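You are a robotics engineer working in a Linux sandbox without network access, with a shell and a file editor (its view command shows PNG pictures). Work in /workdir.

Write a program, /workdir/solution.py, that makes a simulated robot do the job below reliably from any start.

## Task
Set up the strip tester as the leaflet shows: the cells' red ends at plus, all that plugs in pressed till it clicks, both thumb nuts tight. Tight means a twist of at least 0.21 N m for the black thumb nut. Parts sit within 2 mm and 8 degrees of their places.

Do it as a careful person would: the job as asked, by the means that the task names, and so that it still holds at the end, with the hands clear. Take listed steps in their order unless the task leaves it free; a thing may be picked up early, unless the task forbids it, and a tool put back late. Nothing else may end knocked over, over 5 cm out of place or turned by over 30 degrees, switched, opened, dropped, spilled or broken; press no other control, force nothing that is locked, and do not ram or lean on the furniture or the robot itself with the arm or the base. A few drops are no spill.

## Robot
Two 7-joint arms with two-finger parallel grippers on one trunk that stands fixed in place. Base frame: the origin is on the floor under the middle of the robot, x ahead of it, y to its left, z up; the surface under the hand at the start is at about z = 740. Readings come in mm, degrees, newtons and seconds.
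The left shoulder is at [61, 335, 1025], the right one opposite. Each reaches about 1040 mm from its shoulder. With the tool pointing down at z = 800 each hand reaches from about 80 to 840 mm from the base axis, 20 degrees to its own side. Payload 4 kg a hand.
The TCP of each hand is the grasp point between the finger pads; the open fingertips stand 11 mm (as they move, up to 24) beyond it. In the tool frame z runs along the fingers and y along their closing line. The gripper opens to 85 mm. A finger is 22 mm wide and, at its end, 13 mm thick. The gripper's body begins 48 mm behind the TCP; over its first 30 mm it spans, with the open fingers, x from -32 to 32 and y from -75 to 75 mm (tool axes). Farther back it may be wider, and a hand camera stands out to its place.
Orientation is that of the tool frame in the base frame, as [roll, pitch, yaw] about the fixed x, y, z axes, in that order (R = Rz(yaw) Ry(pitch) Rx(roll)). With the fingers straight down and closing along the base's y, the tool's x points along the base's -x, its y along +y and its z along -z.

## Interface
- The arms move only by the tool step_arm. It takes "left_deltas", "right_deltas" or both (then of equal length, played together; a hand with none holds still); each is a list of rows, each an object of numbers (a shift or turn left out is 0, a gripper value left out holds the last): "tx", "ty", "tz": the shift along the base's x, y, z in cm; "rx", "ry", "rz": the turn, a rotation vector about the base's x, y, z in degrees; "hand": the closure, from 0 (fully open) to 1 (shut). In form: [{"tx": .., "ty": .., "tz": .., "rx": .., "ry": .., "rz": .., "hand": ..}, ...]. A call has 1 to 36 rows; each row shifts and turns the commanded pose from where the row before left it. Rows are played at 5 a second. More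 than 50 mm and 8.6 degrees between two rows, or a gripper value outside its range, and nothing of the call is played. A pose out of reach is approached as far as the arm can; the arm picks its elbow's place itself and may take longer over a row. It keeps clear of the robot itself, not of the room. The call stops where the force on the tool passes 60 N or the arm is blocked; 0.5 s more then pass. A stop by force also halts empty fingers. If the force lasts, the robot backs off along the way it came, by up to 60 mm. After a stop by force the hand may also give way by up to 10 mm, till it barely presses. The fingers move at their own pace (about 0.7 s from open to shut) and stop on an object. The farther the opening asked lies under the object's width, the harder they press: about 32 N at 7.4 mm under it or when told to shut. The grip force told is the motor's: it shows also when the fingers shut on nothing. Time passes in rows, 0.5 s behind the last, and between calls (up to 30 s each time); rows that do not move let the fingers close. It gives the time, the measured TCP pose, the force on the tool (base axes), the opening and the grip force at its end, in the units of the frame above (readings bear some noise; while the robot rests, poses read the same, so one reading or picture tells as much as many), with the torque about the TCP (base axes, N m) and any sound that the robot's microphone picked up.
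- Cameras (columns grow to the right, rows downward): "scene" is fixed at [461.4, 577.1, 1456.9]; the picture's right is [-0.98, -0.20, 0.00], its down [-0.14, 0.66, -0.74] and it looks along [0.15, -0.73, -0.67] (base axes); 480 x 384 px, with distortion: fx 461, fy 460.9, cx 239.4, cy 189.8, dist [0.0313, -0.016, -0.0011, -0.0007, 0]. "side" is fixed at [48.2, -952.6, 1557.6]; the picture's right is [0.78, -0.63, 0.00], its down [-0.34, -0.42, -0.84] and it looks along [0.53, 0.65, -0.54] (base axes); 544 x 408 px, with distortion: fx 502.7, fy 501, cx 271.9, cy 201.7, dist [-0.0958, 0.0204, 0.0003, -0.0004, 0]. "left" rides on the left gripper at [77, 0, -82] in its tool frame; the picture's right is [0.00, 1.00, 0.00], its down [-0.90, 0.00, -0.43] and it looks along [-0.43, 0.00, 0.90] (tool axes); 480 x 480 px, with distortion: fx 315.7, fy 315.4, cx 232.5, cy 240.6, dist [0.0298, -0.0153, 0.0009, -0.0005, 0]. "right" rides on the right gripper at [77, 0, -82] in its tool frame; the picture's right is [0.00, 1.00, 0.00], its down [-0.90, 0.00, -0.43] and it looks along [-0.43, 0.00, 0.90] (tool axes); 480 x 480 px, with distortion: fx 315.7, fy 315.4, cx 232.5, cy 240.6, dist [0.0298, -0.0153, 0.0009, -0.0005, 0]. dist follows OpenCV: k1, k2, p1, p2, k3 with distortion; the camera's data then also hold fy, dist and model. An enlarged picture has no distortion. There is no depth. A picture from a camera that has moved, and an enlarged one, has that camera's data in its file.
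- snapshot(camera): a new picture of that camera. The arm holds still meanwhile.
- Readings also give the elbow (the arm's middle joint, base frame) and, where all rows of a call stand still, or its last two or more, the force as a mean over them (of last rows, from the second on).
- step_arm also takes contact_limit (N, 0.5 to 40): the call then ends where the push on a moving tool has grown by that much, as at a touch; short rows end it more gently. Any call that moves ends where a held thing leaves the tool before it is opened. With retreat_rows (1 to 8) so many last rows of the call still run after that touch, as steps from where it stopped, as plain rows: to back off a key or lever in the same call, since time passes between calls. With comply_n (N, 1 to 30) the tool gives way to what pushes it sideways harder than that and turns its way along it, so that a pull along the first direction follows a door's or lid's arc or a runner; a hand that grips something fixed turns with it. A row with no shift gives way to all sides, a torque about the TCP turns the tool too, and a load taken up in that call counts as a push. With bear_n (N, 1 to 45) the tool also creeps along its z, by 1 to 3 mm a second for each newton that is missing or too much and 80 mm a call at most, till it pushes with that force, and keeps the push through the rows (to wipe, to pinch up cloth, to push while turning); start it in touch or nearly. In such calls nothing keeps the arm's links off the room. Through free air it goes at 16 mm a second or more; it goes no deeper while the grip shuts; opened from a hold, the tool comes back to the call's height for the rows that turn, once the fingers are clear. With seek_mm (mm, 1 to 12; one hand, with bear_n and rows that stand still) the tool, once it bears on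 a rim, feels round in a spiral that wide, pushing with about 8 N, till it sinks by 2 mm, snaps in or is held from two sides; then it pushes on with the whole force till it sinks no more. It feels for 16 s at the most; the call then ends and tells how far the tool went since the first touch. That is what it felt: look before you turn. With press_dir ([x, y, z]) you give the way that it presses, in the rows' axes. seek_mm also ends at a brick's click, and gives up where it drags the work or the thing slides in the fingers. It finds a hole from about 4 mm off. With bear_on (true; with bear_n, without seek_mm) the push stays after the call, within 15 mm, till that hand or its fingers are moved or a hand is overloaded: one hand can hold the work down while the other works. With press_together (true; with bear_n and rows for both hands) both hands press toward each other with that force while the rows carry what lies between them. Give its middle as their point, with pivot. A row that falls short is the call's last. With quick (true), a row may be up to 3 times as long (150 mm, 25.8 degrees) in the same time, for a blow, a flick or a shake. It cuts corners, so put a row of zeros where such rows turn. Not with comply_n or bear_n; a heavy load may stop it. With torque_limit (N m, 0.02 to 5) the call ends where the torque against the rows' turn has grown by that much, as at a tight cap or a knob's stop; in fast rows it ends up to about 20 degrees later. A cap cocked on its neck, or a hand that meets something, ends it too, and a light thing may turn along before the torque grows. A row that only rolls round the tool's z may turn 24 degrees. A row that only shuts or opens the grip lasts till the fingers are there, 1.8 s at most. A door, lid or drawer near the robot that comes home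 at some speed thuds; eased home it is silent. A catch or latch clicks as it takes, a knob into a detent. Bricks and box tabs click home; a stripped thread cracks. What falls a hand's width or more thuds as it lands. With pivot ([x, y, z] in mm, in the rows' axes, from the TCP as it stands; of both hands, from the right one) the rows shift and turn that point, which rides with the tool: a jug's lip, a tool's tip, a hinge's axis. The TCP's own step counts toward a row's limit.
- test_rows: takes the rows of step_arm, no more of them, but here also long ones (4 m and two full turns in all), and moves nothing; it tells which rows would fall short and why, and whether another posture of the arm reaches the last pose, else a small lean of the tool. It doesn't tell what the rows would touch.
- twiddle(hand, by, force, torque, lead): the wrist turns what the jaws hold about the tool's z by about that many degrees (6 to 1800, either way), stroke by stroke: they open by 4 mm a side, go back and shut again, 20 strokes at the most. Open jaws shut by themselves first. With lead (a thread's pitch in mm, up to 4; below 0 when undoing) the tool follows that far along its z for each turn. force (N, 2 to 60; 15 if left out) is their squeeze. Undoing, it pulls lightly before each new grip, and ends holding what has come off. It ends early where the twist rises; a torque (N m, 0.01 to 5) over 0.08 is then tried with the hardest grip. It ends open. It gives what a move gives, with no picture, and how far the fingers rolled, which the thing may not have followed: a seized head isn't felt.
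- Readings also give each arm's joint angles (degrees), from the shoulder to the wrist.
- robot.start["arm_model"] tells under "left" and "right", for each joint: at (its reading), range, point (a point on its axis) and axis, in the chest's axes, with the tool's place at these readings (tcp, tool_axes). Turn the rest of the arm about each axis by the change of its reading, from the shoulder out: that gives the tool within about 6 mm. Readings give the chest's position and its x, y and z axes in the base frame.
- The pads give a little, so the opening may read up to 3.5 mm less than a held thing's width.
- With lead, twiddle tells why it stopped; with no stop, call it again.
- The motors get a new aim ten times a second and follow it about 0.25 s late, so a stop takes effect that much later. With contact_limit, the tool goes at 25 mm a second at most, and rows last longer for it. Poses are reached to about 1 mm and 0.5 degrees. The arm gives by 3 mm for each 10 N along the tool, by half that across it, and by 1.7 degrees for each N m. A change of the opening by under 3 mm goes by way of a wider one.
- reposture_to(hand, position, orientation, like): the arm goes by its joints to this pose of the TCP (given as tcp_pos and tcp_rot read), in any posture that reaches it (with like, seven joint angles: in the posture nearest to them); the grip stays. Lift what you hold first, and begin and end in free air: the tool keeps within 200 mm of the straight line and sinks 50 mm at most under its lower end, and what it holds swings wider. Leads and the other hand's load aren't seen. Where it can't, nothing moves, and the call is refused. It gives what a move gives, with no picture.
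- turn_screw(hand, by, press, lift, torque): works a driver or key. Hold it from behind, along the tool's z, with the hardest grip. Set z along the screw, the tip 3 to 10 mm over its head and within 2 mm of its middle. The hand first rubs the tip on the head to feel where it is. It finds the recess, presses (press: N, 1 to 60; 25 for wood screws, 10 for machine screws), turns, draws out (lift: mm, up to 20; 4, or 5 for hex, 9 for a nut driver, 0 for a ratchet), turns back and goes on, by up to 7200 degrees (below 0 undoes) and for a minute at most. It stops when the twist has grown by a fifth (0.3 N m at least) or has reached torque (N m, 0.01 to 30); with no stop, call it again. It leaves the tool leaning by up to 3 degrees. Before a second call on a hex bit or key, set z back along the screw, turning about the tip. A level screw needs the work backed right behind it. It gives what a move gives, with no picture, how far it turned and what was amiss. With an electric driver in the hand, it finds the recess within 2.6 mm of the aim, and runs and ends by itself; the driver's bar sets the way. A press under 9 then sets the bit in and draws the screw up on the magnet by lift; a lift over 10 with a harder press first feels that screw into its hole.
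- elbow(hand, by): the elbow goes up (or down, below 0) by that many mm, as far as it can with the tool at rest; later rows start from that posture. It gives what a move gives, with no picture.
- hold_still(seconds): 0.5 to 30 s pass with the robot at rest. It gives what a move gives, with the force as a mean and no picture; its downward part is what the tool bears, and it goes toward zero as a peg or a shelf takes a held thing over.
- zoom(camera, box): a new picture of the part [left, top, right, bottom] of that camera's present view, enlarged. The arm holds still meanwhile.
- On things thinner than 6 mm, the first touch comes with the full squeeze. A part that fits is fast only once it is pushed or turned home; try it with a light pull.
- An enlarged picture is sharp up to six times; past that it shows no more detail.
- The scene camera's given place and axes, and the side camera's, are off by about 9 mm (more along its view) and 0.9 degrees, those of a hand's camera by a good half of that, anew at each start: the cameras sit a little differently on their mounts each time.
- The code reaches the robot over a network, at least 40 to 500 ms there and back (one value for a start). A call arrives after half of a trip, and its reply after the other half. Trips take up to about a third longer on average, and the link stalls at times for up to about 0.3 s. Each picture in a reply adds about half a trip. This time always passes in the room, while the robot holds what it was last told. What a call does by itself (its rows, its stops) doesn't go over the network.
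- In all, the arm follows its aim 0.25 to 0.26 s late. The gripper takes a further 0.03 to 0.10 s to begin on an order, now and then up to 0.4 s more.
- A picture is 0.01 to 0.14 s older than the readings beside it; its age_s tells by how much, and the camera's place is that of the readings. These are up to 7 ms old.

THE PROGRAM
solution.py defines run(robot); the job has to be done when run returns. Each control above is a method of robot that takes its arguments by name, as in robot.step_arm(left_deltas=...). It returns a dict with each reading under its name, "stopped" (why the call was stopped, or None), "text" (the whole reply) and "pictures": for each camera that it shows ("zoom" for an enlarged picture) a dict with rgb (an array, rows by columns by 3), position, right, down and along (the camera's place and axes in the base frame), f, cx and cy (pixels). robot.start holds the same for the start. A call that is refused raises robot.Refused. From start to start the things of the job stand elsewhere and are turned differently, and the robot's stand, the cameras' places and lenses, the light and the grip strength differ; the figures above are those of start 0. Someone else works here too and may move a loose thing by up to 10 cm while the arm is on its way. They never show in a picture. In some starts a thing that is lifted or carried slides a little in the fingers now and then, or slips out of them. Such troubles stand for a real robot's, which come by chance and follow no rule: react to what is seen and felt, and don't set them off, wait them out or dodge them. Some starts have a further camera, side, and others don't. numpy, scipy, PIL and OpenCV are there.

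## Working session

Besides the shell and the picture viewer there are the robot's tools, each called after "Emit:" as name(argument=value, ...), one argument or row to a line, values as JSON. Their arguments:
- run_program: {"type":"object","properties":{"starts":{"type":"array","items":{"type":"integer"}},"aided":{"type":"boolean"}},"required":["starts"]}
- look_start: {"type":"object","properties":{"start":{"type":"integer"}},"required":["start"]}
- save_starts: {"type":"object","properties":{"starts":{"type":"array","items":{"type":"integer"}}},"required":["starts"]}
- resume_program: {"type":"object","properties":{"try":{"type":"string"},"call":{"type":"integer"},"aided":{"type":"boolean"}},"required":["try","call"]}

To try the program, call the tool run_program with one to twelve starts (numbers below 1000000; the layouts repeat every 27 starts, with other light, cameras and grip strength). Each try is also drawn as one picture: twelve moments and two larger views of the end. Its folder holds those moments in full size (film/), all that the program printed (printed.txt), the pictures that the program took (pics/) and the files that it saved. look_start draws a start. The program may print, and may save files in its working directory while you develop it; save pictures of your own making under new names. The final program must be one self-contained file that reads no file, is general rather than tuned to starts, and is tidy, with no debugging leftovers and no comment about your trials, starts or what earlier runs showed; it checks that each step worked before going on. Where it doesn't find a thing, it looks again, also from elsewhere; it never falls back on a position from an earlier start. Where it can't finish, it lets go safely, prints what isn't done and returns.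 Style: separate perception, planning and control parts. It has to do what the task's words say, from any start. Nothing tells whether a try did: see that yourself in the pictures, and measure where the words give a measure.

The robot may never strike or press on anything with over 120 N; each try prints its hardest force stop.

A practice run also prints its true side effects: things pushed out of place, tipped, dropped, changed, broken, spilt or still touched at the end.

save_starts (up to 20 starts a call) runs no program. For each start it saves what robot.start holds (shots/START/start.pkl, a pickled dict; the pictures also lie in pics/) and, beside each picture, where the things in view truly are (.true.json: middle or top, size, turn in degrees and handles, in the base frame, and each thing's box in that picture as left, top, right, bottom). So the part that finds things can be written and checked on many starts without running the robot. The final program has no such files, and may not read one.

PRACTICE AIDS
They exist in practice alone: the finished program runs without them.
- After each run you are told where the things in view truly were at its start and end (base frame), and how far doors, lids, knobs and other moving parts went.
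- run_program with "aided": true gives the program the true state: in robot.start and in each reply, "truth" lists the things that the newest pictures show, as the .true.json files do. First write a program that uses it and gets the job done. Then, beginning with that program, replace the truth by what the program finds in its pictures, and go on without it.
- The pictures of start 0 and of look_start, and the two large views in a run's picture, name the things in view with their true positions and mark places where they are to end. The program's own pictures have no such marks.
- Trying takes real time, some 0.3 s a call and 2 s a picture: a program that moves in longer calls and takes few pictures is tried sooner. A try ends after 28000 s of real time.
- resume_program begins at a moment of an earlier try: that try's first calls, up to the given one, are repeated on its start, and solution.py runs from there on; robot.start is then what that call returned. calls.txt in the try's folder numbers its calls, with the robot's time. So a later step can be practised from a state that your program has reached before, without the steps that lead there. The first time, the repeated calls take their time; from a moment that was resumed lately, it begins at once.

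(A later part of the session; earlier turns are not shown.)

```bash
cd /workdir; cat src/p0_head.py src/p1_geometry.py src/p2_hand.py
```

```text
import collections
import contextlib
import functools
import itertools

import cv2
import numpy as np
from scipy.spatial import ConvexHull, cKDTree
from scipy.spatial.transform import Rotation


# ======================================================================================
# Geometry
# ======================================================================================

UP = np.array([0.0, 0.0, 1.0])


def unit(v):
    v = np.asarray(v, float)
    return v / np.maximum(np.linalg.norm(v, axis=-1, keepdims=True), 1e-12)


def turn(vector):
    """Rotation matrix of a rotation vector in degrees."""
    return cv2.Rodrigues(np.radians(np.asarray(vector, float)).reshape(3, 1))[0]


def turn_vector(matrix):
    """Rotation vector, in degrees, of a rotation matrix."""
    return Rotation.from_matrix(matrix).as_rotvec(degrees=True)


def about_z(degrees):
    return turn([0, 0, degrees])


def turn_between(a, b):
    """The shortest rotation that takes direction a to direction b."""
    axis = np.cross(a, b)
    angle = np.degrees(np.arctan2(np.linalg.norm(axis), np.dot(a, b)))
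    if np.linalg.norm(axis) < 1e-9:
        axis = np.cross(a, np.eye(3)[np.argmin(np.abs(a))])
    return turn(unit(axis) * angle)


def angle_between(a, b):
    return np.degrees(np.arccos(np.clip((unit(a) * unit(b)).sum(-1), -1, 1)))


def wrap(degrees):
    return (degrees + 180.0) % 360.0 - 180.0


def spread_out(points, count):
    """So many of the points, chosen to lie far apart."""
    chosen, distance = [], np.linalg.norm(points - points.mean(0), axis=1) + 1e6
    for _ in range(count):
        chosen.append(points[distance.argmax()])
        distance = np.minimum(distance, np.linalg.norm(points - chosen[-1], axis=1))
    return np.array(chosen)


class Pose:
    """A rigid placement, or an array of them: position p and rotation matrix R."""

    def __init__(self, p=(0, 0, 0), R=None):
        self.p = np.array(p, float)
        self.R = np.eye(3) if R is None else np.array(R, float)

    @staticmethod
    def stack(poses):
        return Pose([pose.p for pose in poses], [pose.R for pose in poses])

    def __getitem__(self, index):
        return Pose(self.p[index], self.R[index])

    def __matmul__(self, other):
        return Pose(self.p + (self.R @ other.p[..., None])[..., 0], self.R @ other.R)

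    def inverse(self):
        back = np.swapaxes(self.R, -1, -2)
        return Pose(-(back @ self.p[..., None])[..., 0], back)

    def apply(self, points):
        turned = np.asarray(points, float) @ np.swapaxes(self.R, -1, -2)
        return turned + (self.p[:, None] if self.p.ndim > 1 and turned.ndim > 2 else self.p)

    def measure(self, points, function):
        """For an array of poses, a function of the points as each of them places them; in batches, to spare memory."""
        size = 60000 // len(points) + 1
        return np.concatenate([function(self[first:first + size].apply(points[None])) for first in range(0, len(self.p), size)] or [[]])

    def local(self, points):
        return (np.asarray(points, float) - self.p) @ self.R

    def shifted(self, by):
        return Pose(self.p + by, self.R)

    def raised(self, by):
        return Pose(self.p + by * UP, self.R)

    def nudged(self, step):
        """Shifted by step[:3] and turned about its own origin by step[3:], in outer axes."""
        return Pose(self.p + step[:3], turn(step[3:6]) @ self.R)

    def swung(self, rotation, point):
        """Turned by a rotation matrix about a point."""
        return Pose(point + (rotation @ (self.p - point)[..., None])[..., 0], rotation @ self.R)

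    def gap(self, other):
        """Distance and angle to another pose."""
        return np.linalg.norm(self.p - other.p), np.linalg.norm(turn_vector(self.R @ other.R.T))

    @property
    def heading(self):
        return np.degrees(np.arctan2(self.R[1, 0], self.R[0, 0]))

    @property
    def tilt(self):
        return angle_between(self.R[..., 2], UP)


class Solid:
    """A convex body, given by its corners."""

    def __init__(self, corners):
        self.corners = np.asarray(corners, float)
        hull = ConvexHull(self.corners)
        planes, face_of = np.unique(np.round(hull.equations, 4) + 0.0, axis=0, return_inverse=True)
        self.normals, self.offsets = planes[:, :3], planes[:, 3]
        self.edges = []
        for i, (triangle, around) in enumerate(zip(hull.simplices, hull.neighbors)):
            for k, j in enumerate(around):
                if i < j and self.normals[face_of[i]] @ self.normals[face_of[j]] < 0.9999:
                    a, b = self.corners[np.delete(triangle, k)]
                    self.edges.append((a, b, self.normals[face_of[i]], self.normals[face_of[j]]))
        self.centre = (self.corners.min(0) + self.corners.max(0)) / 2
        self.radius = np.linalg.norm(self.corners - self.centre, axis=1).max()

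    def distance(self, points):
        """Lower bound of the distance of points to the body; negative inside."""
        return (points @ self.normals.T + self.offsets).max(-1)

    def top(self, pose, x, y):
        """Height of the body's upper surface over the places x, y, when it has this pose; 0 beside it."""
        normals = self.normals @ pose.R.T
        room = pose.p @ normals.T - self.offsets - x[..., None] * normals[:, 0] - y[..., None] * normals[:, 1]
        rising = normals[:, 2] > 0
        heights = (room + 0.4 * np.hypot(*normals[:, :2].T)) / np.where(rising, normals[:, 2] + 1e-9, normals[:, 2] - 1e-9)
        top = heights[..., rising].min(-1)
        return np.where(top >= heights[..., ~rising].max(-1), top, 0.0)

    def hides(self, eye, points, grow=0.0):
        """Whether the lines of sight from eye to points pass through the body."""
        at_eye = self.normals @ eye + self.offsets - grow
        slope = (points - eye) @ self.normals.T
        with np.errstate(divide="ignore", invalid="ignore"):
            crossing = -at_eye / slope
        enter = np.where(slope < 0, crossing, 0.0).max(1)
        leave = np.where(slope > 0, crossing, 1.0).min(1)
        return np.maximum(enter, 0.0) < np.minimum(leave, 1.0)


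def box(x, y, z, at=(0, 0)):
    """A box over the ranges x, y, z; a single number is a width about zero."""
    spans = [(-s / 2, s / 2) if np.isscalar(s) else s for s in (x, y, z)]
    return Solid(np.array(list(itertools.product(*spans))) + [*at, 0])


def lathe(profile, at=(0, 0), sides=32):
    """A body of revolution about an upright axis, from (radius, height) pairs."""
    angles = np.arange(sides) * 2 * np.pi / sides
    return Solid([(at[0] + r * np.cos(a), at[1] + r * np.sin(a), z) for r, z in profile for a in angles])


def cylinder(radius, z, at=(0, 0), sides=32):
    return lathe([(radius, z[0]), (radius, z[1])], at, sides)


def circle(radius, z, at=(0, 0), facing=1.0, sides=24):
    """A round mark on a level face, as a list of edges."""
    angles = np.arange(sides + 1) * 2 * np.pi / sides
    reach = radius / np.cos(np.pi / sides)
    return outline([(at[0] + reach * np.cos(a), at[1] + reach * np.sin(a), z) for a in angles], facing)


def oblong(x, y, z, at):
    """A rectangular mark on a level face, as a list of edges."""
    return outline([(at[0] + a * x / 2, at[1] + b * y / 2, z) for a, b in ((-1, -1), (1, -1), (1, 1), (-1, 1), (-1, -1))])


def outline(points, facing=1.0):
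    """A line drawn on a level face, as a list of edges."""
    points = np.asarray(points, float)
    return [(a, b, facing * UP, facing * UP) for a, b in zip(points[:-1], points[1:])]


class Shape:
    """Solids and surface marks, with sample points along all of their edges."""

    def __init__(self, solids, marks=(), spacing=1.5, creases=True):
        self.solids = list(solids)
        self.corners = np.vstack([s.corners for s in self.solids])
        self.centre = (self.corners.min(0) + self.corners.max(0)) / 2
        self.radius = np.linalg.norm(self.corners - self.centre, axis=1).max()
        rows = []
        for owner, edges in [*enumerate(s.edges for s in self.solids), (-1, marks)]:
            for a, b, one, other in edges:
                count = max(1, int(round(np.linalg.norm(b - a) / spacing)))
                inner = owner < 0 or (creases and one @ other < 0.8)
                for t in (np.arange(count) + 0.5) / count:
                    rows.append([*(a + t * (b - a)), *unit(b - a), *one, *other, inner, owner])
        rows = np.array(rows)
        for k, solid in enumerate(self.solids):
            lifted = rows[:, :3] + 0.05 * UP
            rows = rows[(rows[:, 13] == k) | (rows[:, 13] < 0) | (solid.distance(lifted) > 0.01)]
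        self.points, self.tangents, self.one, self.other = (rows[:, k:k + 3] for k in (0, 3, 6, 9))
        self.inner, self.owner = rows[:, 12] > 0, rows[:, 13].astype(int)

    def distance(self, points):
        return np.min([s.distance(points) for s in self.solids], axis=0)

    def hides(self, eye, points, grow=0.0):
        return np.any([s.hides(eye, points, grow) for s in self.solids], axis=0)

    def visible_edges(self, eye):
        """Indices of the edge samples that an eye sees, and which of them lie on the outline."""
        sight = unit(eye - self.points)
        one, other = (self.one * sight).sum(1), (self.other * sight).sum(1)
        rim = one * other < 0
        seen = np.flatnonzero(rim | (self.inner & (np.minimum(one, other) > 0.15)))
        seen = seen[~self.hides(eye, self.points[seen], -0.1)]
        return seen, rim[seen]
# ======================================================================================
# The robot's hand and arms
# ======================================================================================

TOOL_DOWN = np.diag([-1.0, 1.0, -1.0])
CAMERA_MOUNT = Pose([77.0, 0.0, -81.5], about_z(90) @ turn([-25.44, 0, 0]))
PICTURE_SIZE = 480
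FULL_OPENING = 85.0
PAD_HALF_WIDTH = 11.0


def fingertip(opening):
    """How far the fingertips stand beyond the TCP at this opening."""
    return np.sqrt(57.1 ** 2 - (opening / 2 - 4.9) ** 2) - 32.5


# Boxes in the tool frame, as ranges of x, y and z, that enclose the gripper's body, the wrist and the camera.
HAND_BOXES = [((-32, 32), (-40, 40), (-80, -49)), ((-38, 38), (-44, 44), (-150, -80)), ((-46, 46), (-46, 46), (-350, -135)),
              ((62, 100), (-15, 15), (-135, -78)), ((-54, 78), (-47, 47), (-168, -135)), ((-54, 62), (-40, 40), (-135, -82))]


def finger_boxes(opening, held=None):
    """Boxes that enclose the fingers. With held, they cover all positions between that width and the opening."""
    inner, outer = (opening if held is None else held) / 2, opening / 2
    tip, back, knuckle = fingertip(2 * inner), fingertip(opening), outer + 33
    finger = [((-11, 11), (inner, outer + 7.5), (back - 38, tip)),
              ((-8, 8), (inner, outer + 13), (back - 38, tip - 3)),
              ((-14, 14), (inner, outer + 18), (back - 58, tip - 35)),
              ((-11, 11), (inner, knuckle), (back - 62, tip - 41)),
              ((-20, 20), (inner, outer + 16), (-90, tip - 41)),
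              ((-14, 14), (30, (2 * knuckle + 70) / 3), (-70, tip - 52)),
              ((-14, 14), (30, (knuckle + 140) / 3), (-80, tip - 66)),
              ((-14, 14), (30, 70), (-100, tip - 80))]
    return finger + [(x, (-y[1], -y[0]), z) for x, y, z in finger]


@functools.lru_cache(maxsize=None)
def hand_points(opening, held=None):
    """Points on the hand's surface in the tool frame, and how much room each needs round it to cover the gaps."""
    boxes = np.array(HAND_BOXES + finger_boxes(opening, held), float)
    centres, halves = boxes.mean(2), np.ptp(boxes, axis=2) / 2
    points, pads = [], []
    for centre, half in zip(centres, halves):
        spacing = 3.7 if centre[2] + half[2] > 0 else 12.0 if centre[2] > -110 else 20.0
        grid = np.array(list(itertools.product(*[np.linspace(-1, 1, int(2 * h / spacing) + 2) for h in half])))
        skin = centre + half * grid[np.abs(grid).max(1) == 1]
        skin = skin[~(np.abs(skin[:, None] - centres) < halves - 0.1).all(2).any(1)]
        points.append(skin)
        pads.append(np.full(len(skin), 0.0 if spacing < 4 else spacing / 2))
    return np.vstack(points), np.concatenate(pads)


def tool_axes(yaw, lean=(0.0, 0.0)):
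    """Tool orientation from a yaw and from the degrees that the fingers lean toward +x and +y."""
    return turn([lean[1], -lean[0], 0]) @ about_z(yaw) @ TOOL_DOWN


def yaw_and_lean(R):
    lean = unit(R[:2, 2]) * angle_between(R[:, 2], -UP)
    return Pose(R=turn([lean[1], -lean[0], 0]).T @ R @ TOOL_DOWN).heading, lean


def in_rows(path, stride=46.0, swing=8.2):
    """The poses after the first, with more put between them where one row would be too long."""
    poses = []
    for a, b in zip(path, path[1:]):
        step = np.r_[b.p - a.p, turn_vector(b.R @ a.R.T)]
        count = int(max(np.linalg.norm(step[:3]) / stride, np.linalg.norm(step[3:]) / swing)) + 1
        poses += [a.nudged(step * k / count) for k in range(1, count + 1)]
    return poses


class Arm:
    """What one arm can reach, and its latest readings. shunned lists tool poses at which it has failed."""

    LONGEST, SHORTEST = 727.0, 275.0
    COMPLIANCE = 0.65
    HOME_JOINTS = [-23, 14, 0, 100, 0, 70, 133]

    def __init__(self, name, start):
        self.name = name
        self.side = 1.0 if name == "left" else -1.0
        model = start["arm_model"][name]
        joints = np.array(model["point"])
        self.shoulder = joints[1] + start["chest position"]
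        self.upper = np.linalg.norm(joints[3] - joints[1])
        self.fore = np.linalg.norm(joints[5] - joints[3])
        self.hand = np.linalg.norm(model["tcp"] - joints[5])
        self.camera_offset = np.zeros(3)
        self.camera = CAMERA_MOUNT
        lens = start["pictures"][name]
        self.focal, self.principal = lens["f"], np.array([lens["cx"], lens["cy"]])
        self.white = None
        self.shunned = []
        self.home = Pose([380, self.side * 470, 1030], tool_axes(self.side * 70))
        self.read(start)
        self.aim = self.pose

    def read(self, reply):
        def value(key):
            return np.array(reply[f"{self.name}_{key}"], float)

        self.pose = Pose(value("tcp_pos"), Rotation.from_euler("xyz", value("tcp_rot"), degrees=True).as_matrix())
        self.opening = float(value("gripper_width"))
        self.squeeze = float(value("grip_force"))
        self.force, self.torque = value("contact_force"), value("wrist_torque")
        self.joints, self.elbow = value("joint angles"), value("elbow")

    @property
    def loaded(self):
        return np.linalg.norm(self.force) > 2.5

    @property
    def give(self):
        """How far the force on the tool has pushed it from where it is told to be."""
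        return self.COMPLIANCE * self.force * self.loaded

    def settle(self, aim):
        """Update where the tool is told to be, from the last row's pose if the rows ran to their end."""
        felt = self.pose.shifted(-self.give)
        doubt = 1 + np.linalg.norm(self.give) / 5
        if aim is None or aim.gap(felt)[0] > 3 * doubt or aim.gap(felt)[1] > 1.5 * doubt:
            self.aim = felt
        else:
            self.aim = aim if self.loaded else aim.nudged(0.4 * np.r_[felt.p - aim.p, turn_vector(felt.R @ aim.R.T)])

    @property
    def swivel(self):
        """Degrees that the elbow stands turned away from its highest place."""
        along = unit(self.wrist(self.pose))
        elbow = self.elbow - self.shoulder
        return angle_between(elbow - (elbow @ along) * along, UP - along[2] * along)

    def wrist(self, pose):
        """The wrist's place, seen from the shoulder."""
        return pose.p - self.hand * pose.R[..., 2] - self.shoulder

    @property
    def twisted(self):
        """Whether the wrist has flipped over or the elbow has sunk, so that plans for the usual posture don't hold."""
        return self.joints[5] < 0 or self.swivel > 70

    def posture(self, pose):
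        """At tool poses, with the elbow up: shoulder-to-wrist distance, wrist bend and wrist roll.

        Also gives the part of the bend that lies in the arm's plane; the wrist flips over where that passes zero.
        """
        line = self.wrist(pose)
        stretch = np.linalg.norm(line, axis=-1, keepdims=True)
        along = line / stretch
        above = unit(UP - along[..., 2:] * along)
        cosine = np.clip((self.fore ** 2 + stretch ** 2 - self.upper ** 2) / (2 * self.fore * stretch), -1, 1)
        sine = np.sqrt(1 - cosine ** 2)
        x, y, z = np.einsum("...i,...ij->j...", along * cosine - above * sine, pose.R)
        inward = -((along * sine + above * cosine) * pose.R[..., 2]).sum(-1)
        return stretch[..., 0], *np.degrees([np.arccos(np.clip(z, -1, 1)), -self.side * np.arctan2(y, x), np.arctan2(inward, z)])

    def strain(self, pose):
        """How awkward tool poses are for this arm: 0 is easy, infinity is out of reach."""
        stretch, bend, roll, crook = self.posture(pose)
        across = -self.side * (self.wrist(pose) + self.shoulder)[..., 1]
        possible = ((self.SHORTEST < stretch) & (stretch < self.LONGEST + 3) & (3 < crook) & (bend < 110)
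                    & (np.abs(roll) < 165) & (across < 260))
        excess = [(stretch - 700) / 22, (340 - stretch) / 50, (28 - crook) / 10, (bend - 100) / 10,
                  (np.abs(roll) - 125) / 30, (across - 80) / 100]
        dislike = sum(np.clip(9 - np.linalg.norm(pose.p - other.p, axis=-1) / 20
                              - 12 * np.linalg.norm(pose.R - other.R, axis=(-2, -1)), 0, 6) for other in self.shunned)
        return np.where(possible, np.sum(np.maximum(excess, 0) ** 2, axis=0) + dislike, np.inf)

    def eased(self, pose, pivot):
        """Tool poses, tipped about a level axis through a point as far as is needed to reach them, and by how much."""
        tipped = 0.0
        for _ in range(3):
            line = self.wrist(pose)
            axis = unit(np.cross(line, UP))
            gain = -(np.cross(axis, line + self.shoulder - pivot) * unit(line)).sum(-1)
            angle = np.degrees(np.maximum(np.linalg.norm(line, axis=-1) - (self.LONGEST - 3), 0) / np.maximum(gain, 100))
            pose = pose.swung(Rotation.from_rotvec(axis * angle[..., None], degrees=True).as_matrix(), pivot)
            tipped = tipped + angle
        return pose, tipped

    def drawn_in(self, pose):
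        """The pose, moved level toward the shoulder as far as is needed to reach it."""
        line = self.wrist(pose)
        room = np.sqrt(max((self.LONGEST + 2) ** 2 - line[2] ** 2, 0.0))
        return pose.shifted(-unit(line * [1, 1, 0]) * max(np.linalg.norm(line[:2]) - room, 0.0))

    def glide(self, start, goal, roll):
        """Poses from start to goal, turning the way round that the wrist's range allows.

        roll is the wrist's roll at the start. Also gives the roll at the goal.
        """
        (yaw0, lean0), (yaw1, lean1) = yaw_and_lean(start.R), yaw_and_lean(goal.R)

        def between(swing, shares):
            return [Pose(start.p + t * (goal.p - start.p), tool_axes(yaw0 + t * swing, lean0 + t * (lean1 - lean0)))
                    for t in shares]

        swing = wrap(yaw1 - yaw0)
        rolls = self.posture(Pose.stack(between(swing, np.linspace(0, 1, 9))))[2]
        end = roll + wrap(rolls[0] - roll) + wrap(np.diff(rolls)).sum()
        swing -= self.side * 360 * round((rolls[-1] - end) / 360)
        turning = abs(swing) + np.linalg.norm(lean1 - lean0)
        count = int(max(np.linalg.norm(goal.p - start.p) / 42, turning / 8)) + 1
        return between(swing, np.arange(1, count + 1) / count), rolls[-1]

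    def legs(self, corners):
        """The ways from where the tool is to each corner in turn, kept within reach."""
        legs, start, roll = [], self.aim, self.joints[6]
        for corner in corners:
            poses, roll = self.glide(start, corner, roll)
            legs.append([start, *map(self.drawn_in, poses)])
            start = legs[-1][-1]
        return legs
```

```bash
cd /workdir; cat src/p3_kit.py src/p4_vision.py
```

```text
# ======================================================================================
# The kit: shapes of the tester and of its parts, and where the leaflet puts them
# ======================================================================================

TABLE = 740.0
DECK = TABLE + 34.0

# Places on the tester: x from its front to its back, y to the left, from the middle of the deck.
RAIL_X, ROW_X = 34.0, -44.0
SOCKETS = {"fuse": (ROW_X, -14), "relay": (ROW_X, -47), "green lamp": (ROW_X, -83), "red lamp": (ROW_X, -117)}
SLOTS = np.arange(-2.5, 3) * 21
POSTS = (-104, 104)
CELL_BAYS = (39.5, 105.5)
THREAD_PITCH = 1.25
NUT_TRAVEL = 7.5

HALF_TURNS = [(0, 0, 0), (0, 0, 180)]
ROUND = [(0, 0, angle) for angle in range(0, 360, 15)]


class Tint:
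    """A range of colours: two colour differences and brightness, all relative to the tester's deck.

    printed is the share of the surface that is covered with fine print.
    """

    def __init__(self, red_green, yellow_blue, brightness, printed=0.0):
        self.printed = printed
        self.low, self.high = np.array([red_green, yellow_blue, brightness], np.float32).T

    def likeness(self, colours):
        r, g, b = np.moveaxis(colours, -1, 0)
        light = (r + g + b) / 3
        features = ((r - g) / (light + 0.1), ((r + g) / 2 - b) / (light + 0.1), light)
        off = sum(np.maximum(np.maximum(low - f, f - high), 0) ** 2
                  for f, low, high in zip(features, self.low, self.high))
        return np.exp(-off / 0.1 ** 2)


class Pinch:
    """Two opposite faces that the fingers can hold: the axis between them and the box that they bound."""

    def __init__(self, axis, solid, slides=(-4, 0, 4)):
        self.axis, self.slides = axis, slides
        self.low, self.high = solid.corners.min(0), solid.corners.max(0)


class Kind:
    """A sort of part or fixture.

    tints pairs colour ranges with points inside it. turns are the rotations that leave it alike.
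    tumbles are the ways that it may lie after a fall, perches those in which it may rest on a holder.
    lead is how far it travels in its guide on the tester, and clicks whether it snaps home there.
    """

    def __init__(self, name, shape, tints=(), turns=HALF_TURNS, pinches=(), tumbles=(), perches=(),
                 lead=0.0, clicks=False):
        self.name, self.shape, self.pinches, self.lead, self.clicks = name, shape, pinches, lead, clicks
        self.tints = [(tint, np.array(points, float)) for tint, points in tints]
        self.turns = Pose.stack([Pose(R=turn(vector)) for vector in turns])
        main = shape.solids[0]
        self.core = np.vstack([main.centre + share * (main.corners[::len(main.corners) // 8] - main.centre) for share in (0.15, 0.5, 0.85)])
        self.body = spread_out(np.vstack([shape.corners, shape.points, self.core]), 48)
        self.gyration = np.sqrt(self.body.var(0).sum() - self.body.var(0))
        self.upright = self.resting((0, 0, 0))
        self.tumbles = [self.resting(vector) for vector in tumbles]
        self.perches = [self.resting(vector, lift) for vector, lift in perches]

    def swatches(self, eye):
        """Each tint with its points, and which of those no other solid of the part hides from an eye."""
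        return [(tint, points, ~np.any([solid.hides(eye, points) & (solid.distance(points) > 0.1)
                                        for solid in self.shape.solids[:2]], axis=0)) for tint, points in self.tints]

    def resting(self, vector, lift=0.0):
        """The pose, turned so, in which its lowest point is lift over the table and its middle over the origin."""
        R = turn(vector)
        return Pose([*-(R @ self.shape.centre)[:2], TABLE + lift - (self.shape.corners @ R[2]).min()], R)


def both_signs(*values):
    return list(itertools.product(*[(-value, value) for value in values]))


def lattice(x, y, z):
    return list(itertools.product(x, y, z))


def plug_in(name, body, plug, tint, pins=()):
    """A box on a plug."""
    x, y, _ = body.corners.max(0) - 3
    return Kind(name, Shape([body, plug, *pins]), [(tint, lattice((-x, 0, x), (-y, y), [body.centre[2]])), PLUG],
                pinches=[Pinch(0, body), Pinch(1, body)], tumbles=[(90, 0, 0), (0, 90, 0), (180, 0, 0)],
                lead=7, clicks=True)


def lamp(name, tint):
    """A dome on a plug."""
    body = lathe([(10.3, 7), (10.3, 17), (9.8, 20.1), (8.3, 22.9), (6.1, 25.1), (3.2, 26.5), (0.9, 27)], sides=24)
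    return Kind(name, Shape([body, cylinder(7, (0, 7), sides=16)], creases=False),
                [(tint, lattice((-4, 4), (-4, 4), (12, 19))), PLUG], ROUND, [Pinch(1, box(0.1, 20, (7, 19)), (-6, 0, 6))],
                [(90, 0, 0)], lead=7, clicks=True)


def wheel(name, radius, bore, height, tint, points, lead):
    """A cylinder with a bore, alike from both ends."""
    marks = circle(bore, height / 2) + circle(bore, -height / 2, facing=-1)
    flips = [turn_vector(turn(vector) @ turn([180, 0, 0])) for vector in ROUND]
    return Kind(name, Shape([cylinder(radius, (-height / 2, height / 2))], marks), [(tint, points)], ROUND + flips,
                [Pinch(1, box(0.1, 2 * radius, height), (-8, 0, 8))], [(90, 0, 0)], lead=lead)


WHITE = Tint((-0.08, 0.08), (-0.08, 0.12), (0.7, 2))
PLUG = (Tint((-0.3, 0.2), (-0.4, 0.2), (0, 0.55)), lattice((-4, 4), (-1, 1), [2.5]))

BLOCK = plug_in("probe block", box(30, 18, (7, 20)), box(21, 12, (0, 7)), Tint((0.25, 0.8), (0.15, 0.65), (0.2, 0.75)),
                [cylinder(1.25, (20, 25), at, 6) for at in both_signs(5.5, 4.5)])
RELAY = plug_in("relay", box(27.6, 19.8, (7.5, 36.8)), box(20, 14, (0, 7.5)), Tint((-0.7, -0.16), (-1.3, -0.42), (0.2, 0.8)))
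FUSE = plug_in("fuse", box(23.6, 11.8, (7.5, 24.5)), box(17, 7, (0, 7.5)), Tint((0.05, 0.5), (0.55, 1.5), (0.3, 1.1)))
GREEN_LAMP = lamp("green lamp", Tint((-1.5, -0.55), (0, 0.6), (0.2, 0.8)))
RED_LAMP = lamp("red lamp", Tint((0.8, 2.2), (0.3, 1.2), (0.2, 0.8)))
NUT = wheel("thumb nut", 13.8, 4.2, 15, Tint((-0.15, 0.15), (-0.15, 0.15), (0, 0.42)),
            lattice((-6, 6), (-6, 6), [0]), lead=8.5)
SLEEVE = wheel("spacer sleeve", 8.95, 5.3, 33, Tint((-0.3, 0.1), (-0.35, 0.15), (0.2, 1.5)),
               lattice((-4.5, 4.5), (-4.5, 4.5), [15]), lead=57)
STOP = Kind("end stop",
            Shape([box((-5, 14), 48, (0, 32)), *[box((-14, -5), y, (0, 32)) for y in ((-24, -17.5), (17.5, 24))]],
                  [edge for y in (-12, 12) for edge in circle(3.7, 32, (4.5, y)) + circle(3.7, 0, (4.5, y), -1)]),
            [(WHITE, lattice((0, 9), (-20, -4, 4, 20), [30]))], [(0, 0, 0)],
            [Pinch(1, box(28, 48, (0, 32))), Pinch(0, box((-5, 14), 12, (0, 32)), [0])],
            [(0, 90, 0), (0, -90, 0), (90, 0, 0), (-90, 0, 0), (180, 0, 0)], lead=9)
STRIP = Kind("sample strip",
             Shape([box(125, 34, (3.8, 5.4)), box(124, 28, (0, 3.8))],
                   [edge for x in SLOTS for edge in oblong(5.4, 6, 5.4, (x + 1, -3.9)) + oblong(3.2, 8, 5.4, (x - 8.3, -3.4))]
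                   + [edge for x in SLOTS[1:] - 10.5 for edge in outline([(x, -15, 5.4), (x, 15, 5.4)])]),
             [(Tint((-0.12, 0.03), (-0.2, 0.03), (0.55, 1.3), 0.2), lattice(SLOTS, (3, 9), [5.4])),
              (Tint((-0.2, 0.2), (-0.2, 0.2), (0, 0.55)), lattice(SLOTS + 1, [-3.9], [5.4]))], [(0, 0, 0)],
             [Pinch(1, box(124, 34, (0, 5.6)), [-57, *range(-50, 51, 10), 57])],
             perches=[((0, 0, 0), 12), ((0, 0, 0), 5), ((0, 9, 0), 0), ((0, -9, 0), 0), ((18, 0, 0), 0), ((-18, 0, 0), 0)],
             lead=6)
PLATE = Kind("press plate",
             Shape([box(238, 48, 8)], [edge for x in POSTS for face in (1, -1) for edge in circle(5, 4 * face, (x, 0), face)]),
             [(Tint((-0.3, 0), (-0.3, 0.03), (0.5, 1.4)), lattice((-90, -45, 0, 45, 90), (-15, 15), [0]))],
             HALF_TURNS + [(180, 0, 0), (0, 180, 0)], [Pinch(1, box(238, 48, 8), range(-60, 61, 15))],
             perches=[((0, 0, 0), 12), ((0, 4, 0), 0), ((26, 0, 0), 0)], lead=24)
CELL = Kind("cell", Shape([Solid(cylinder(7, (-25, 25), sides=24).corners[:, ::-1])]),
            [(Tint((-1.2, -0.35), (-0.6, -0.1), (0.2, 0.9)), lattice((-20, -10, 0, 7), (-2, 2), [0])),
             (Tint((0.6, 2.2), (0.2, 1.2), (0.2, 0.9)), lattice((17, 21), (-2, 2), [0]))],
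            [(angle, 0, 0) for angle in range(0, 360, 15)], [Pinch(1, box(50, 14, 0.1), (-8, 0, 8))],
            perches=[((0, 0, 0), 4)], lead=11, clicks=True)

HOLDERS = [
    Kind("cell holder",
         Shape([box(90, 68, (0, 4)), *[box(4, 6, (4, 12), at[:2]) for at in lattice((-34.5, -15.5, 15.5, 34.5), (-20, 20), [0])]],
               creases=False), [(WHITE, lattice((-40, 0, 40), (-30, 30), [4]))]),
    Kind("strip holder", Shape([box(40, 144, (0, 4)), box(12, 124, (4, 12))], creases=False),
         [(WHITE, lattice((-15, 15), (-68, 68), [4]))]),
    Kind("plate holder", Shape([box(32, 180, (0, 4)), *[box(30, 10, (4, 12), (0, y)) for y in (-60, 60)]], creases=False),
         [(Tint((-0.25, 0.08), (-0.25, 0.12), (0.6, 2)), lattice([0], (-75, -30, 30, 75), [4]))])]

# How the flat parts rest on their holders, where leaning fingers have room to take them.
SEATS = {(STRIP, HOLDERS[1]): [Pose([0, 0, 12], about_z(heading)) for heading in (90, -90)],
         (PLATE, HOLDERS[2]): [Pose([0, 0, 16], about_z(90))]}

TESTER_MARKS = Shape([box(148, 276, (-34, 0)), box(30.7, 125.8, (0, 8), (RAIL_X, 0)),
                      box(24.4, 14.5, (0, 8), SOCKETS["fuse"]), box(28.5, 22.5, (0, 8), SOCKETS["relay"]),
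                      cylinder(11.9, (0, 8), SOCKETS["green lamp"]), cylinder(11.9, (0, 8), SOCKETS["red lamp"]),
                      *[box(21.8, 2.5, (0, 15.5), (ROW_X, y - 29.1)) for y in CELL_BAYS]], creases=False)
TESTER = Kind("tester", Shape([*TESTER_MARKS.solids,
                               *[box(24, 22, (-34, -28), (0, y)) for y in (-149, 149)],
                               *[cylinder(4, (0, 57), (RAIL_X, y), 12) for y in POSTS],
                               *[cylinder(3, (0, 9), (RAIL_X + x, y), 8) for x, y in both_signs(12, 74.5)],
                               *[box(22, 60, (0, 3), (ROW_X, y)) for y in CELL_BAYS],
                               *[box(22, 2.5, (0, 15.5), (ROW_X, y + 28)) for y in CELL_BAYS],
                               *[box(4, 6, (0, 14), (ROW_X + x, bay + y)) for bay in CELL_BAYS for x, y in both_signs(8.5, 19)]],
                              spacing=6, creases=False))


def place(x, y, z, heading=0):
    return Pose([x, y, z], about_z(heading))


# The leaflet's steps in their order; each lists kinds and their places on the tester.
LEAFLET = [[(BLOCK, place(RAIL_X, y, 1)) for y in SLOTS],
           [(STOP, place(RAIL_X, 69.4 * side, 0, 90 * side)) for side in (-1, 1)],
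           [(STRIP, place(RAIL_X, 0, 26, -90))],
           [(SLEEVE, place(RAIL_X, y, 16.5)) for y in POSTS],
           [(PLATE, place(RAIL_X, 0, 37, 90))],
           [(NUT, place(RAIL_X, y, 56)) for y in POSTS],
           [(CELL, place(ROW_X, y, 10, -90)) for y in CELL_BAYS],
           [(kind, place(*SOCKETS[kind.name], 1)) for kind in (FUSE, RELAY)],
           [(kind, place(*SOCKETS[kind.name], 1)) for kind in (GREEN_LAMP, RED_LAMP)]]
# ======================================================================================
# Perception: pictures and the fitting of shapes to them
# ======================================================================================

class View:
    """One picture, with the camera that took it. arm is the arm that carries the camera."""

    def __init__(self, picture, arm=None):
        self.rgb = picture["rgb"]
        axes = np.array([picture["right"], picture["down"], picture["along"]], float).T
        self.told = Pose(picture["position"], Rotation.from_matrix(axes).as_matrix())
        self.focal = np.array([picture["f"], picture.get("fy", picture["f"])], float)
        self.centre = np.array([picture["cx"], picture["cy"]], float)
        self.radial = picture.get("dist", (0.0, 0.0))[:2]
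        self.size = np.array(self.rgb.shape[1::-1])
        self.arm = arm
        self.told_tool = self.told @ CAMERA_MOUNT.inverse()
        self.reading = arm.pose if arm else None
        self.opening = arm.opening if arm else None
        self.cache = {}

    @property
    def tool(self):
        return self.told_tool.shifted(-self.arm.camera_offset)

    @property
    def pose(self):
        return self.tool @ self.arm.camera if self.arm else self.told

    def project(self, points):
        q = self.pose.local(points)
        flat = q[..., :2] / np.maximum(q[..., 2:], 1e-3)
        square = np.minimum((flat ** 2).sum(-1, keepdims=True), 1.5)
        return flat * (1 + self.radial[0] * square + self.radial[1] * square ** 2) * self.focal + self.centre

    def ray(self, pixels):
        flat = (np.asarray(pixels, float) - self.centre) / self.focal
        return np.concatenate([flat, np.ones_like(flat[..., :1])], -1) @ self.pose.R.T

    def on_level(self, pixels, z):
        ray = self.ray(pixels)
        return self.pose.p + ray * (z - self.pose.p[2]) / np.minimum(ray[..., 2:], -1e-6)

    def scale(self, points):
        """Pixels per millimetre at these points."""
        return self.focal[0] / np.maximum(self.pose.local(points)[..., 2], 1.0)

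    def sample(self, image, pixels, interpolation=cv2.INTER_LINEAR):
        grid = np.clip(pixels, -9, 9999).astype(np.float32)
        if grid.ndim == 2:
            return cv2.remap(image, grid[None], None, interpolation)[0] if len(grid) else image[0, :0]
        return cv2.remap(image, grid, None, interpolation)

    def remember(self, key, make):
        if key not in self.cache:
            self.cache[key] = make()
        return self.cache[key]

    @property
    def clear(self):
        """Mask of the pixels that the camera's own fingers leave free."""
        def make():
            mask = np.ones(self.rgb.shape[:2], np.uint8)
            for spans in finger_boxes(self.opening) if self.arm else ():
                corners = list(itertools.product(*[(max(low - 0.4, -75), high + 0.4) for low, high in spans]))
                pixels = np.clip(self.project(self.tool.apply(corners)), -3e4, 3e4)
                cv2.fillConvexPoly(mask, cv2.convexHull(pixels.astype(np.int32)), 0)
            mask[:2] = mask[-2:] = mask[:, :2] = mask[:, -2:] = 0
            return mask
        return self.remember("clear", make)

    def shows(self, points):
        return self.sample(self.clear, self.project(points), cv2.INTER_NEAREST) > 0

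    @property
    def colours(self):
        """The picture, with the colour of the tester's deck as (1, 1, 1)."""
        return self.rgb / self.arm.white

    @property
    def channels(self):
        """Brightness and two colour differences, lightly smoothed, in fortieths of a grey level."""
        def make():
            r, g, b = np.moveaxis(self.rgb.astype(np.float32), 2, 0)
            return np.int16(40 * cv2.GaussianBlur(np.dstack([(r + g + b) / 3, r - g, (r + g) / 2 - b]), (0, 0), 0.8))
        return self.remember("channels", make)


class Edges:
    """The edges of a shape that should show in a view, and the picture's edges found beside them."""

    def __init__(self, view, shape, pose, blockers=()):
        self.view = view
        eye = view.pose.p
        index, rim = shape.visible_edges(pose.local(eye))
        points = pose.apply(shape.points[index])
        keep = view.shows(points)
        for other, place in blockers:
            sight = unit(pose.apply(shape.centre) - eye)
            offset = place.apply(other.centre) - eye
            if np.linalg.norm(np.cross(offset, sight)) < other.radius + shape.radius:
                keep &= ~other.hides(place.local(eye), place.local(points), -0.2)
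        index, points = index[keep], points[keep]
        self.rim, self.local = rim[keep], shape.points[index]
        self.pixels, self.scale = view.project(points), view.scale(points)
        self.along = unit(view.project(points + 0.1 * shape.tangents[index] @ pose.R.T) - self.pixels)
        across = self.along[:, ::-1] * [-1, 1]
        outward = view.project(points + 0.1 * (shape.one + shape.other)[index] @ pose.R.T) - self.pixels
        self.across = across * np.where((across * outward).sum(1) < 0, -1, 1)[:, None]
        self.offset = np.zeros(len(index))
        self.found = np.zeros(len(index), bool)

    def search(self, reach):
        """Find the picture's edge within reach (mm) of each sample."""
        if not len(self.local):
            return self
        width = max(reach * self.scale.mean(), 1.2)
        stride = max(width / 14, 1.0)
        steps = np.arange(-int(width / stride) - 3, int(width / stride) + 4) * stride
        line = self.pixels[:, None] + self.across[:, None] * steps[:, None]
        profile = np.mean([self.view.sample(self.view.channels, line + k * self.along[:, None]) for k in (-1.5, 0, 1.5)], 0) / 40
        strength = np.linalg.norm(profile[:, 2:] - profile[:, :-2], axis=2) / (profile[..., 0].mean(1, keepdims=True) + 40)
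        free = self.view.sample(self.view.clear, line, cv2.INTER_NEAREST)
        strength = strength * free[:, 2:] * free[:, :-2]
        middle, places = strength[:, 1:-1], steps[2:-2]
        peaks = (middle >= strength[:, 2:]) & (middle > strength[:, :-2]) & (middle > 0.025)
        merit = peaks * np.sqrt(np.maximum(middle, 0)) * np.exp(-0.5 * (places / (0.7 * width)) ** 2)
        best, rows = merit.argmax(1), np.arange(len(merit))
        before, at, after = (strength[rows, best + k] for k in range(3))
        fraction = 0.5 * (before - after) / np.minimum(before - 2 * at + after, -1e-9)
        self.offset = places[best] + stride * np.clip(fraction, -0.5, 0.5)
        self.found = merit.max(1) > 0
        return self

    def planes(self):
        """The found samples, and normals (camera axes) of the planes of sight through their edges."""
        across = self.across[self.found]
        hit = self.pixels[self.found] + across * self.offset[self.found, None]
        depth = -(across * (hit - self.view.centre)).sum(1)
        return self.local[self.found], unit(np.c_[across * self.view.focal, depth])

    def matched(self, tolerance):
        return self.found & (np.abs(self.offset) < np.maximum(tolerance * self.scale, 0.9))


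def fit_pose(shape, pose, views, spread, reaches, axes=np.eye(3), blockers=(), aside=0.0):
    """Move a shape until its edges lie on those of the pictures.

    spread holds how far the pose may be off: three shifts (mm) and three turns (degrees) along axes.
    The search begins so far aside along the first axis.
    """
    spread = np.asarray(spread, float) + 1e-4
    basis = np.kron(np.eye(2), axes)
    moved = np.array([aside, 0, 0, 0, 0, 0], float)
    pose = pose.nudged(basis @ moved)
    for reach in reaches:
        points, normals, eyes = [np.zeros((0, 3))], [np.zeros((0, 3))], [np.zeros((0, 3))]
        for view in views:
            local, normal = Edges(view, shape, pose, blockers).search(reach).planes()
            points.append(local)
            normals.append(normal @ view.pose.R.T)
            eyes.append(np.tile(view.pose.p, (len(local), 1)))
        points, normals, eyes = map(np.vstack, (points, normals, eyes))
        if len(points) < 8:
            break
        for _ in range(4):
            world = pose.apply(points)
            error = ((world - eyes) * normals).sum(1)
            slope = np.c_[normals, np.radians(np.cross(world - pose.p, normals))] @ basis
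            weight = 1 / (1 + (error / (0.35 * reach)) ** 2) ** 2 / (0.3 + 0.4 * reach) ** 2
            step = -np.linalg.solve(slope.T @ (slope * weight[:, None]) + np.diag(spread ** -2),
                                    slope.T @ (weight * error) + moved * spread ** -2)
            moved += step
            pose = pose.nudged(basis @ step)
    return pose


def edge_support(shape, pose, views, blockers=(), tolerance=0.5):
    """Share of a shape's edges that the pictures bear out, and the number of samples tested."""
    hits = count = 0.0
    for view in views:
        edges = Edges(view, shape, pose, blockers).search(2 * tolerance)
        weight = np.where(edges.rim, 1.0, 0.6)
        hits += weight[edges.matched(tolerance)].sum()
        count += weight.sum()
    return hits / max(count, 1.0), count
```

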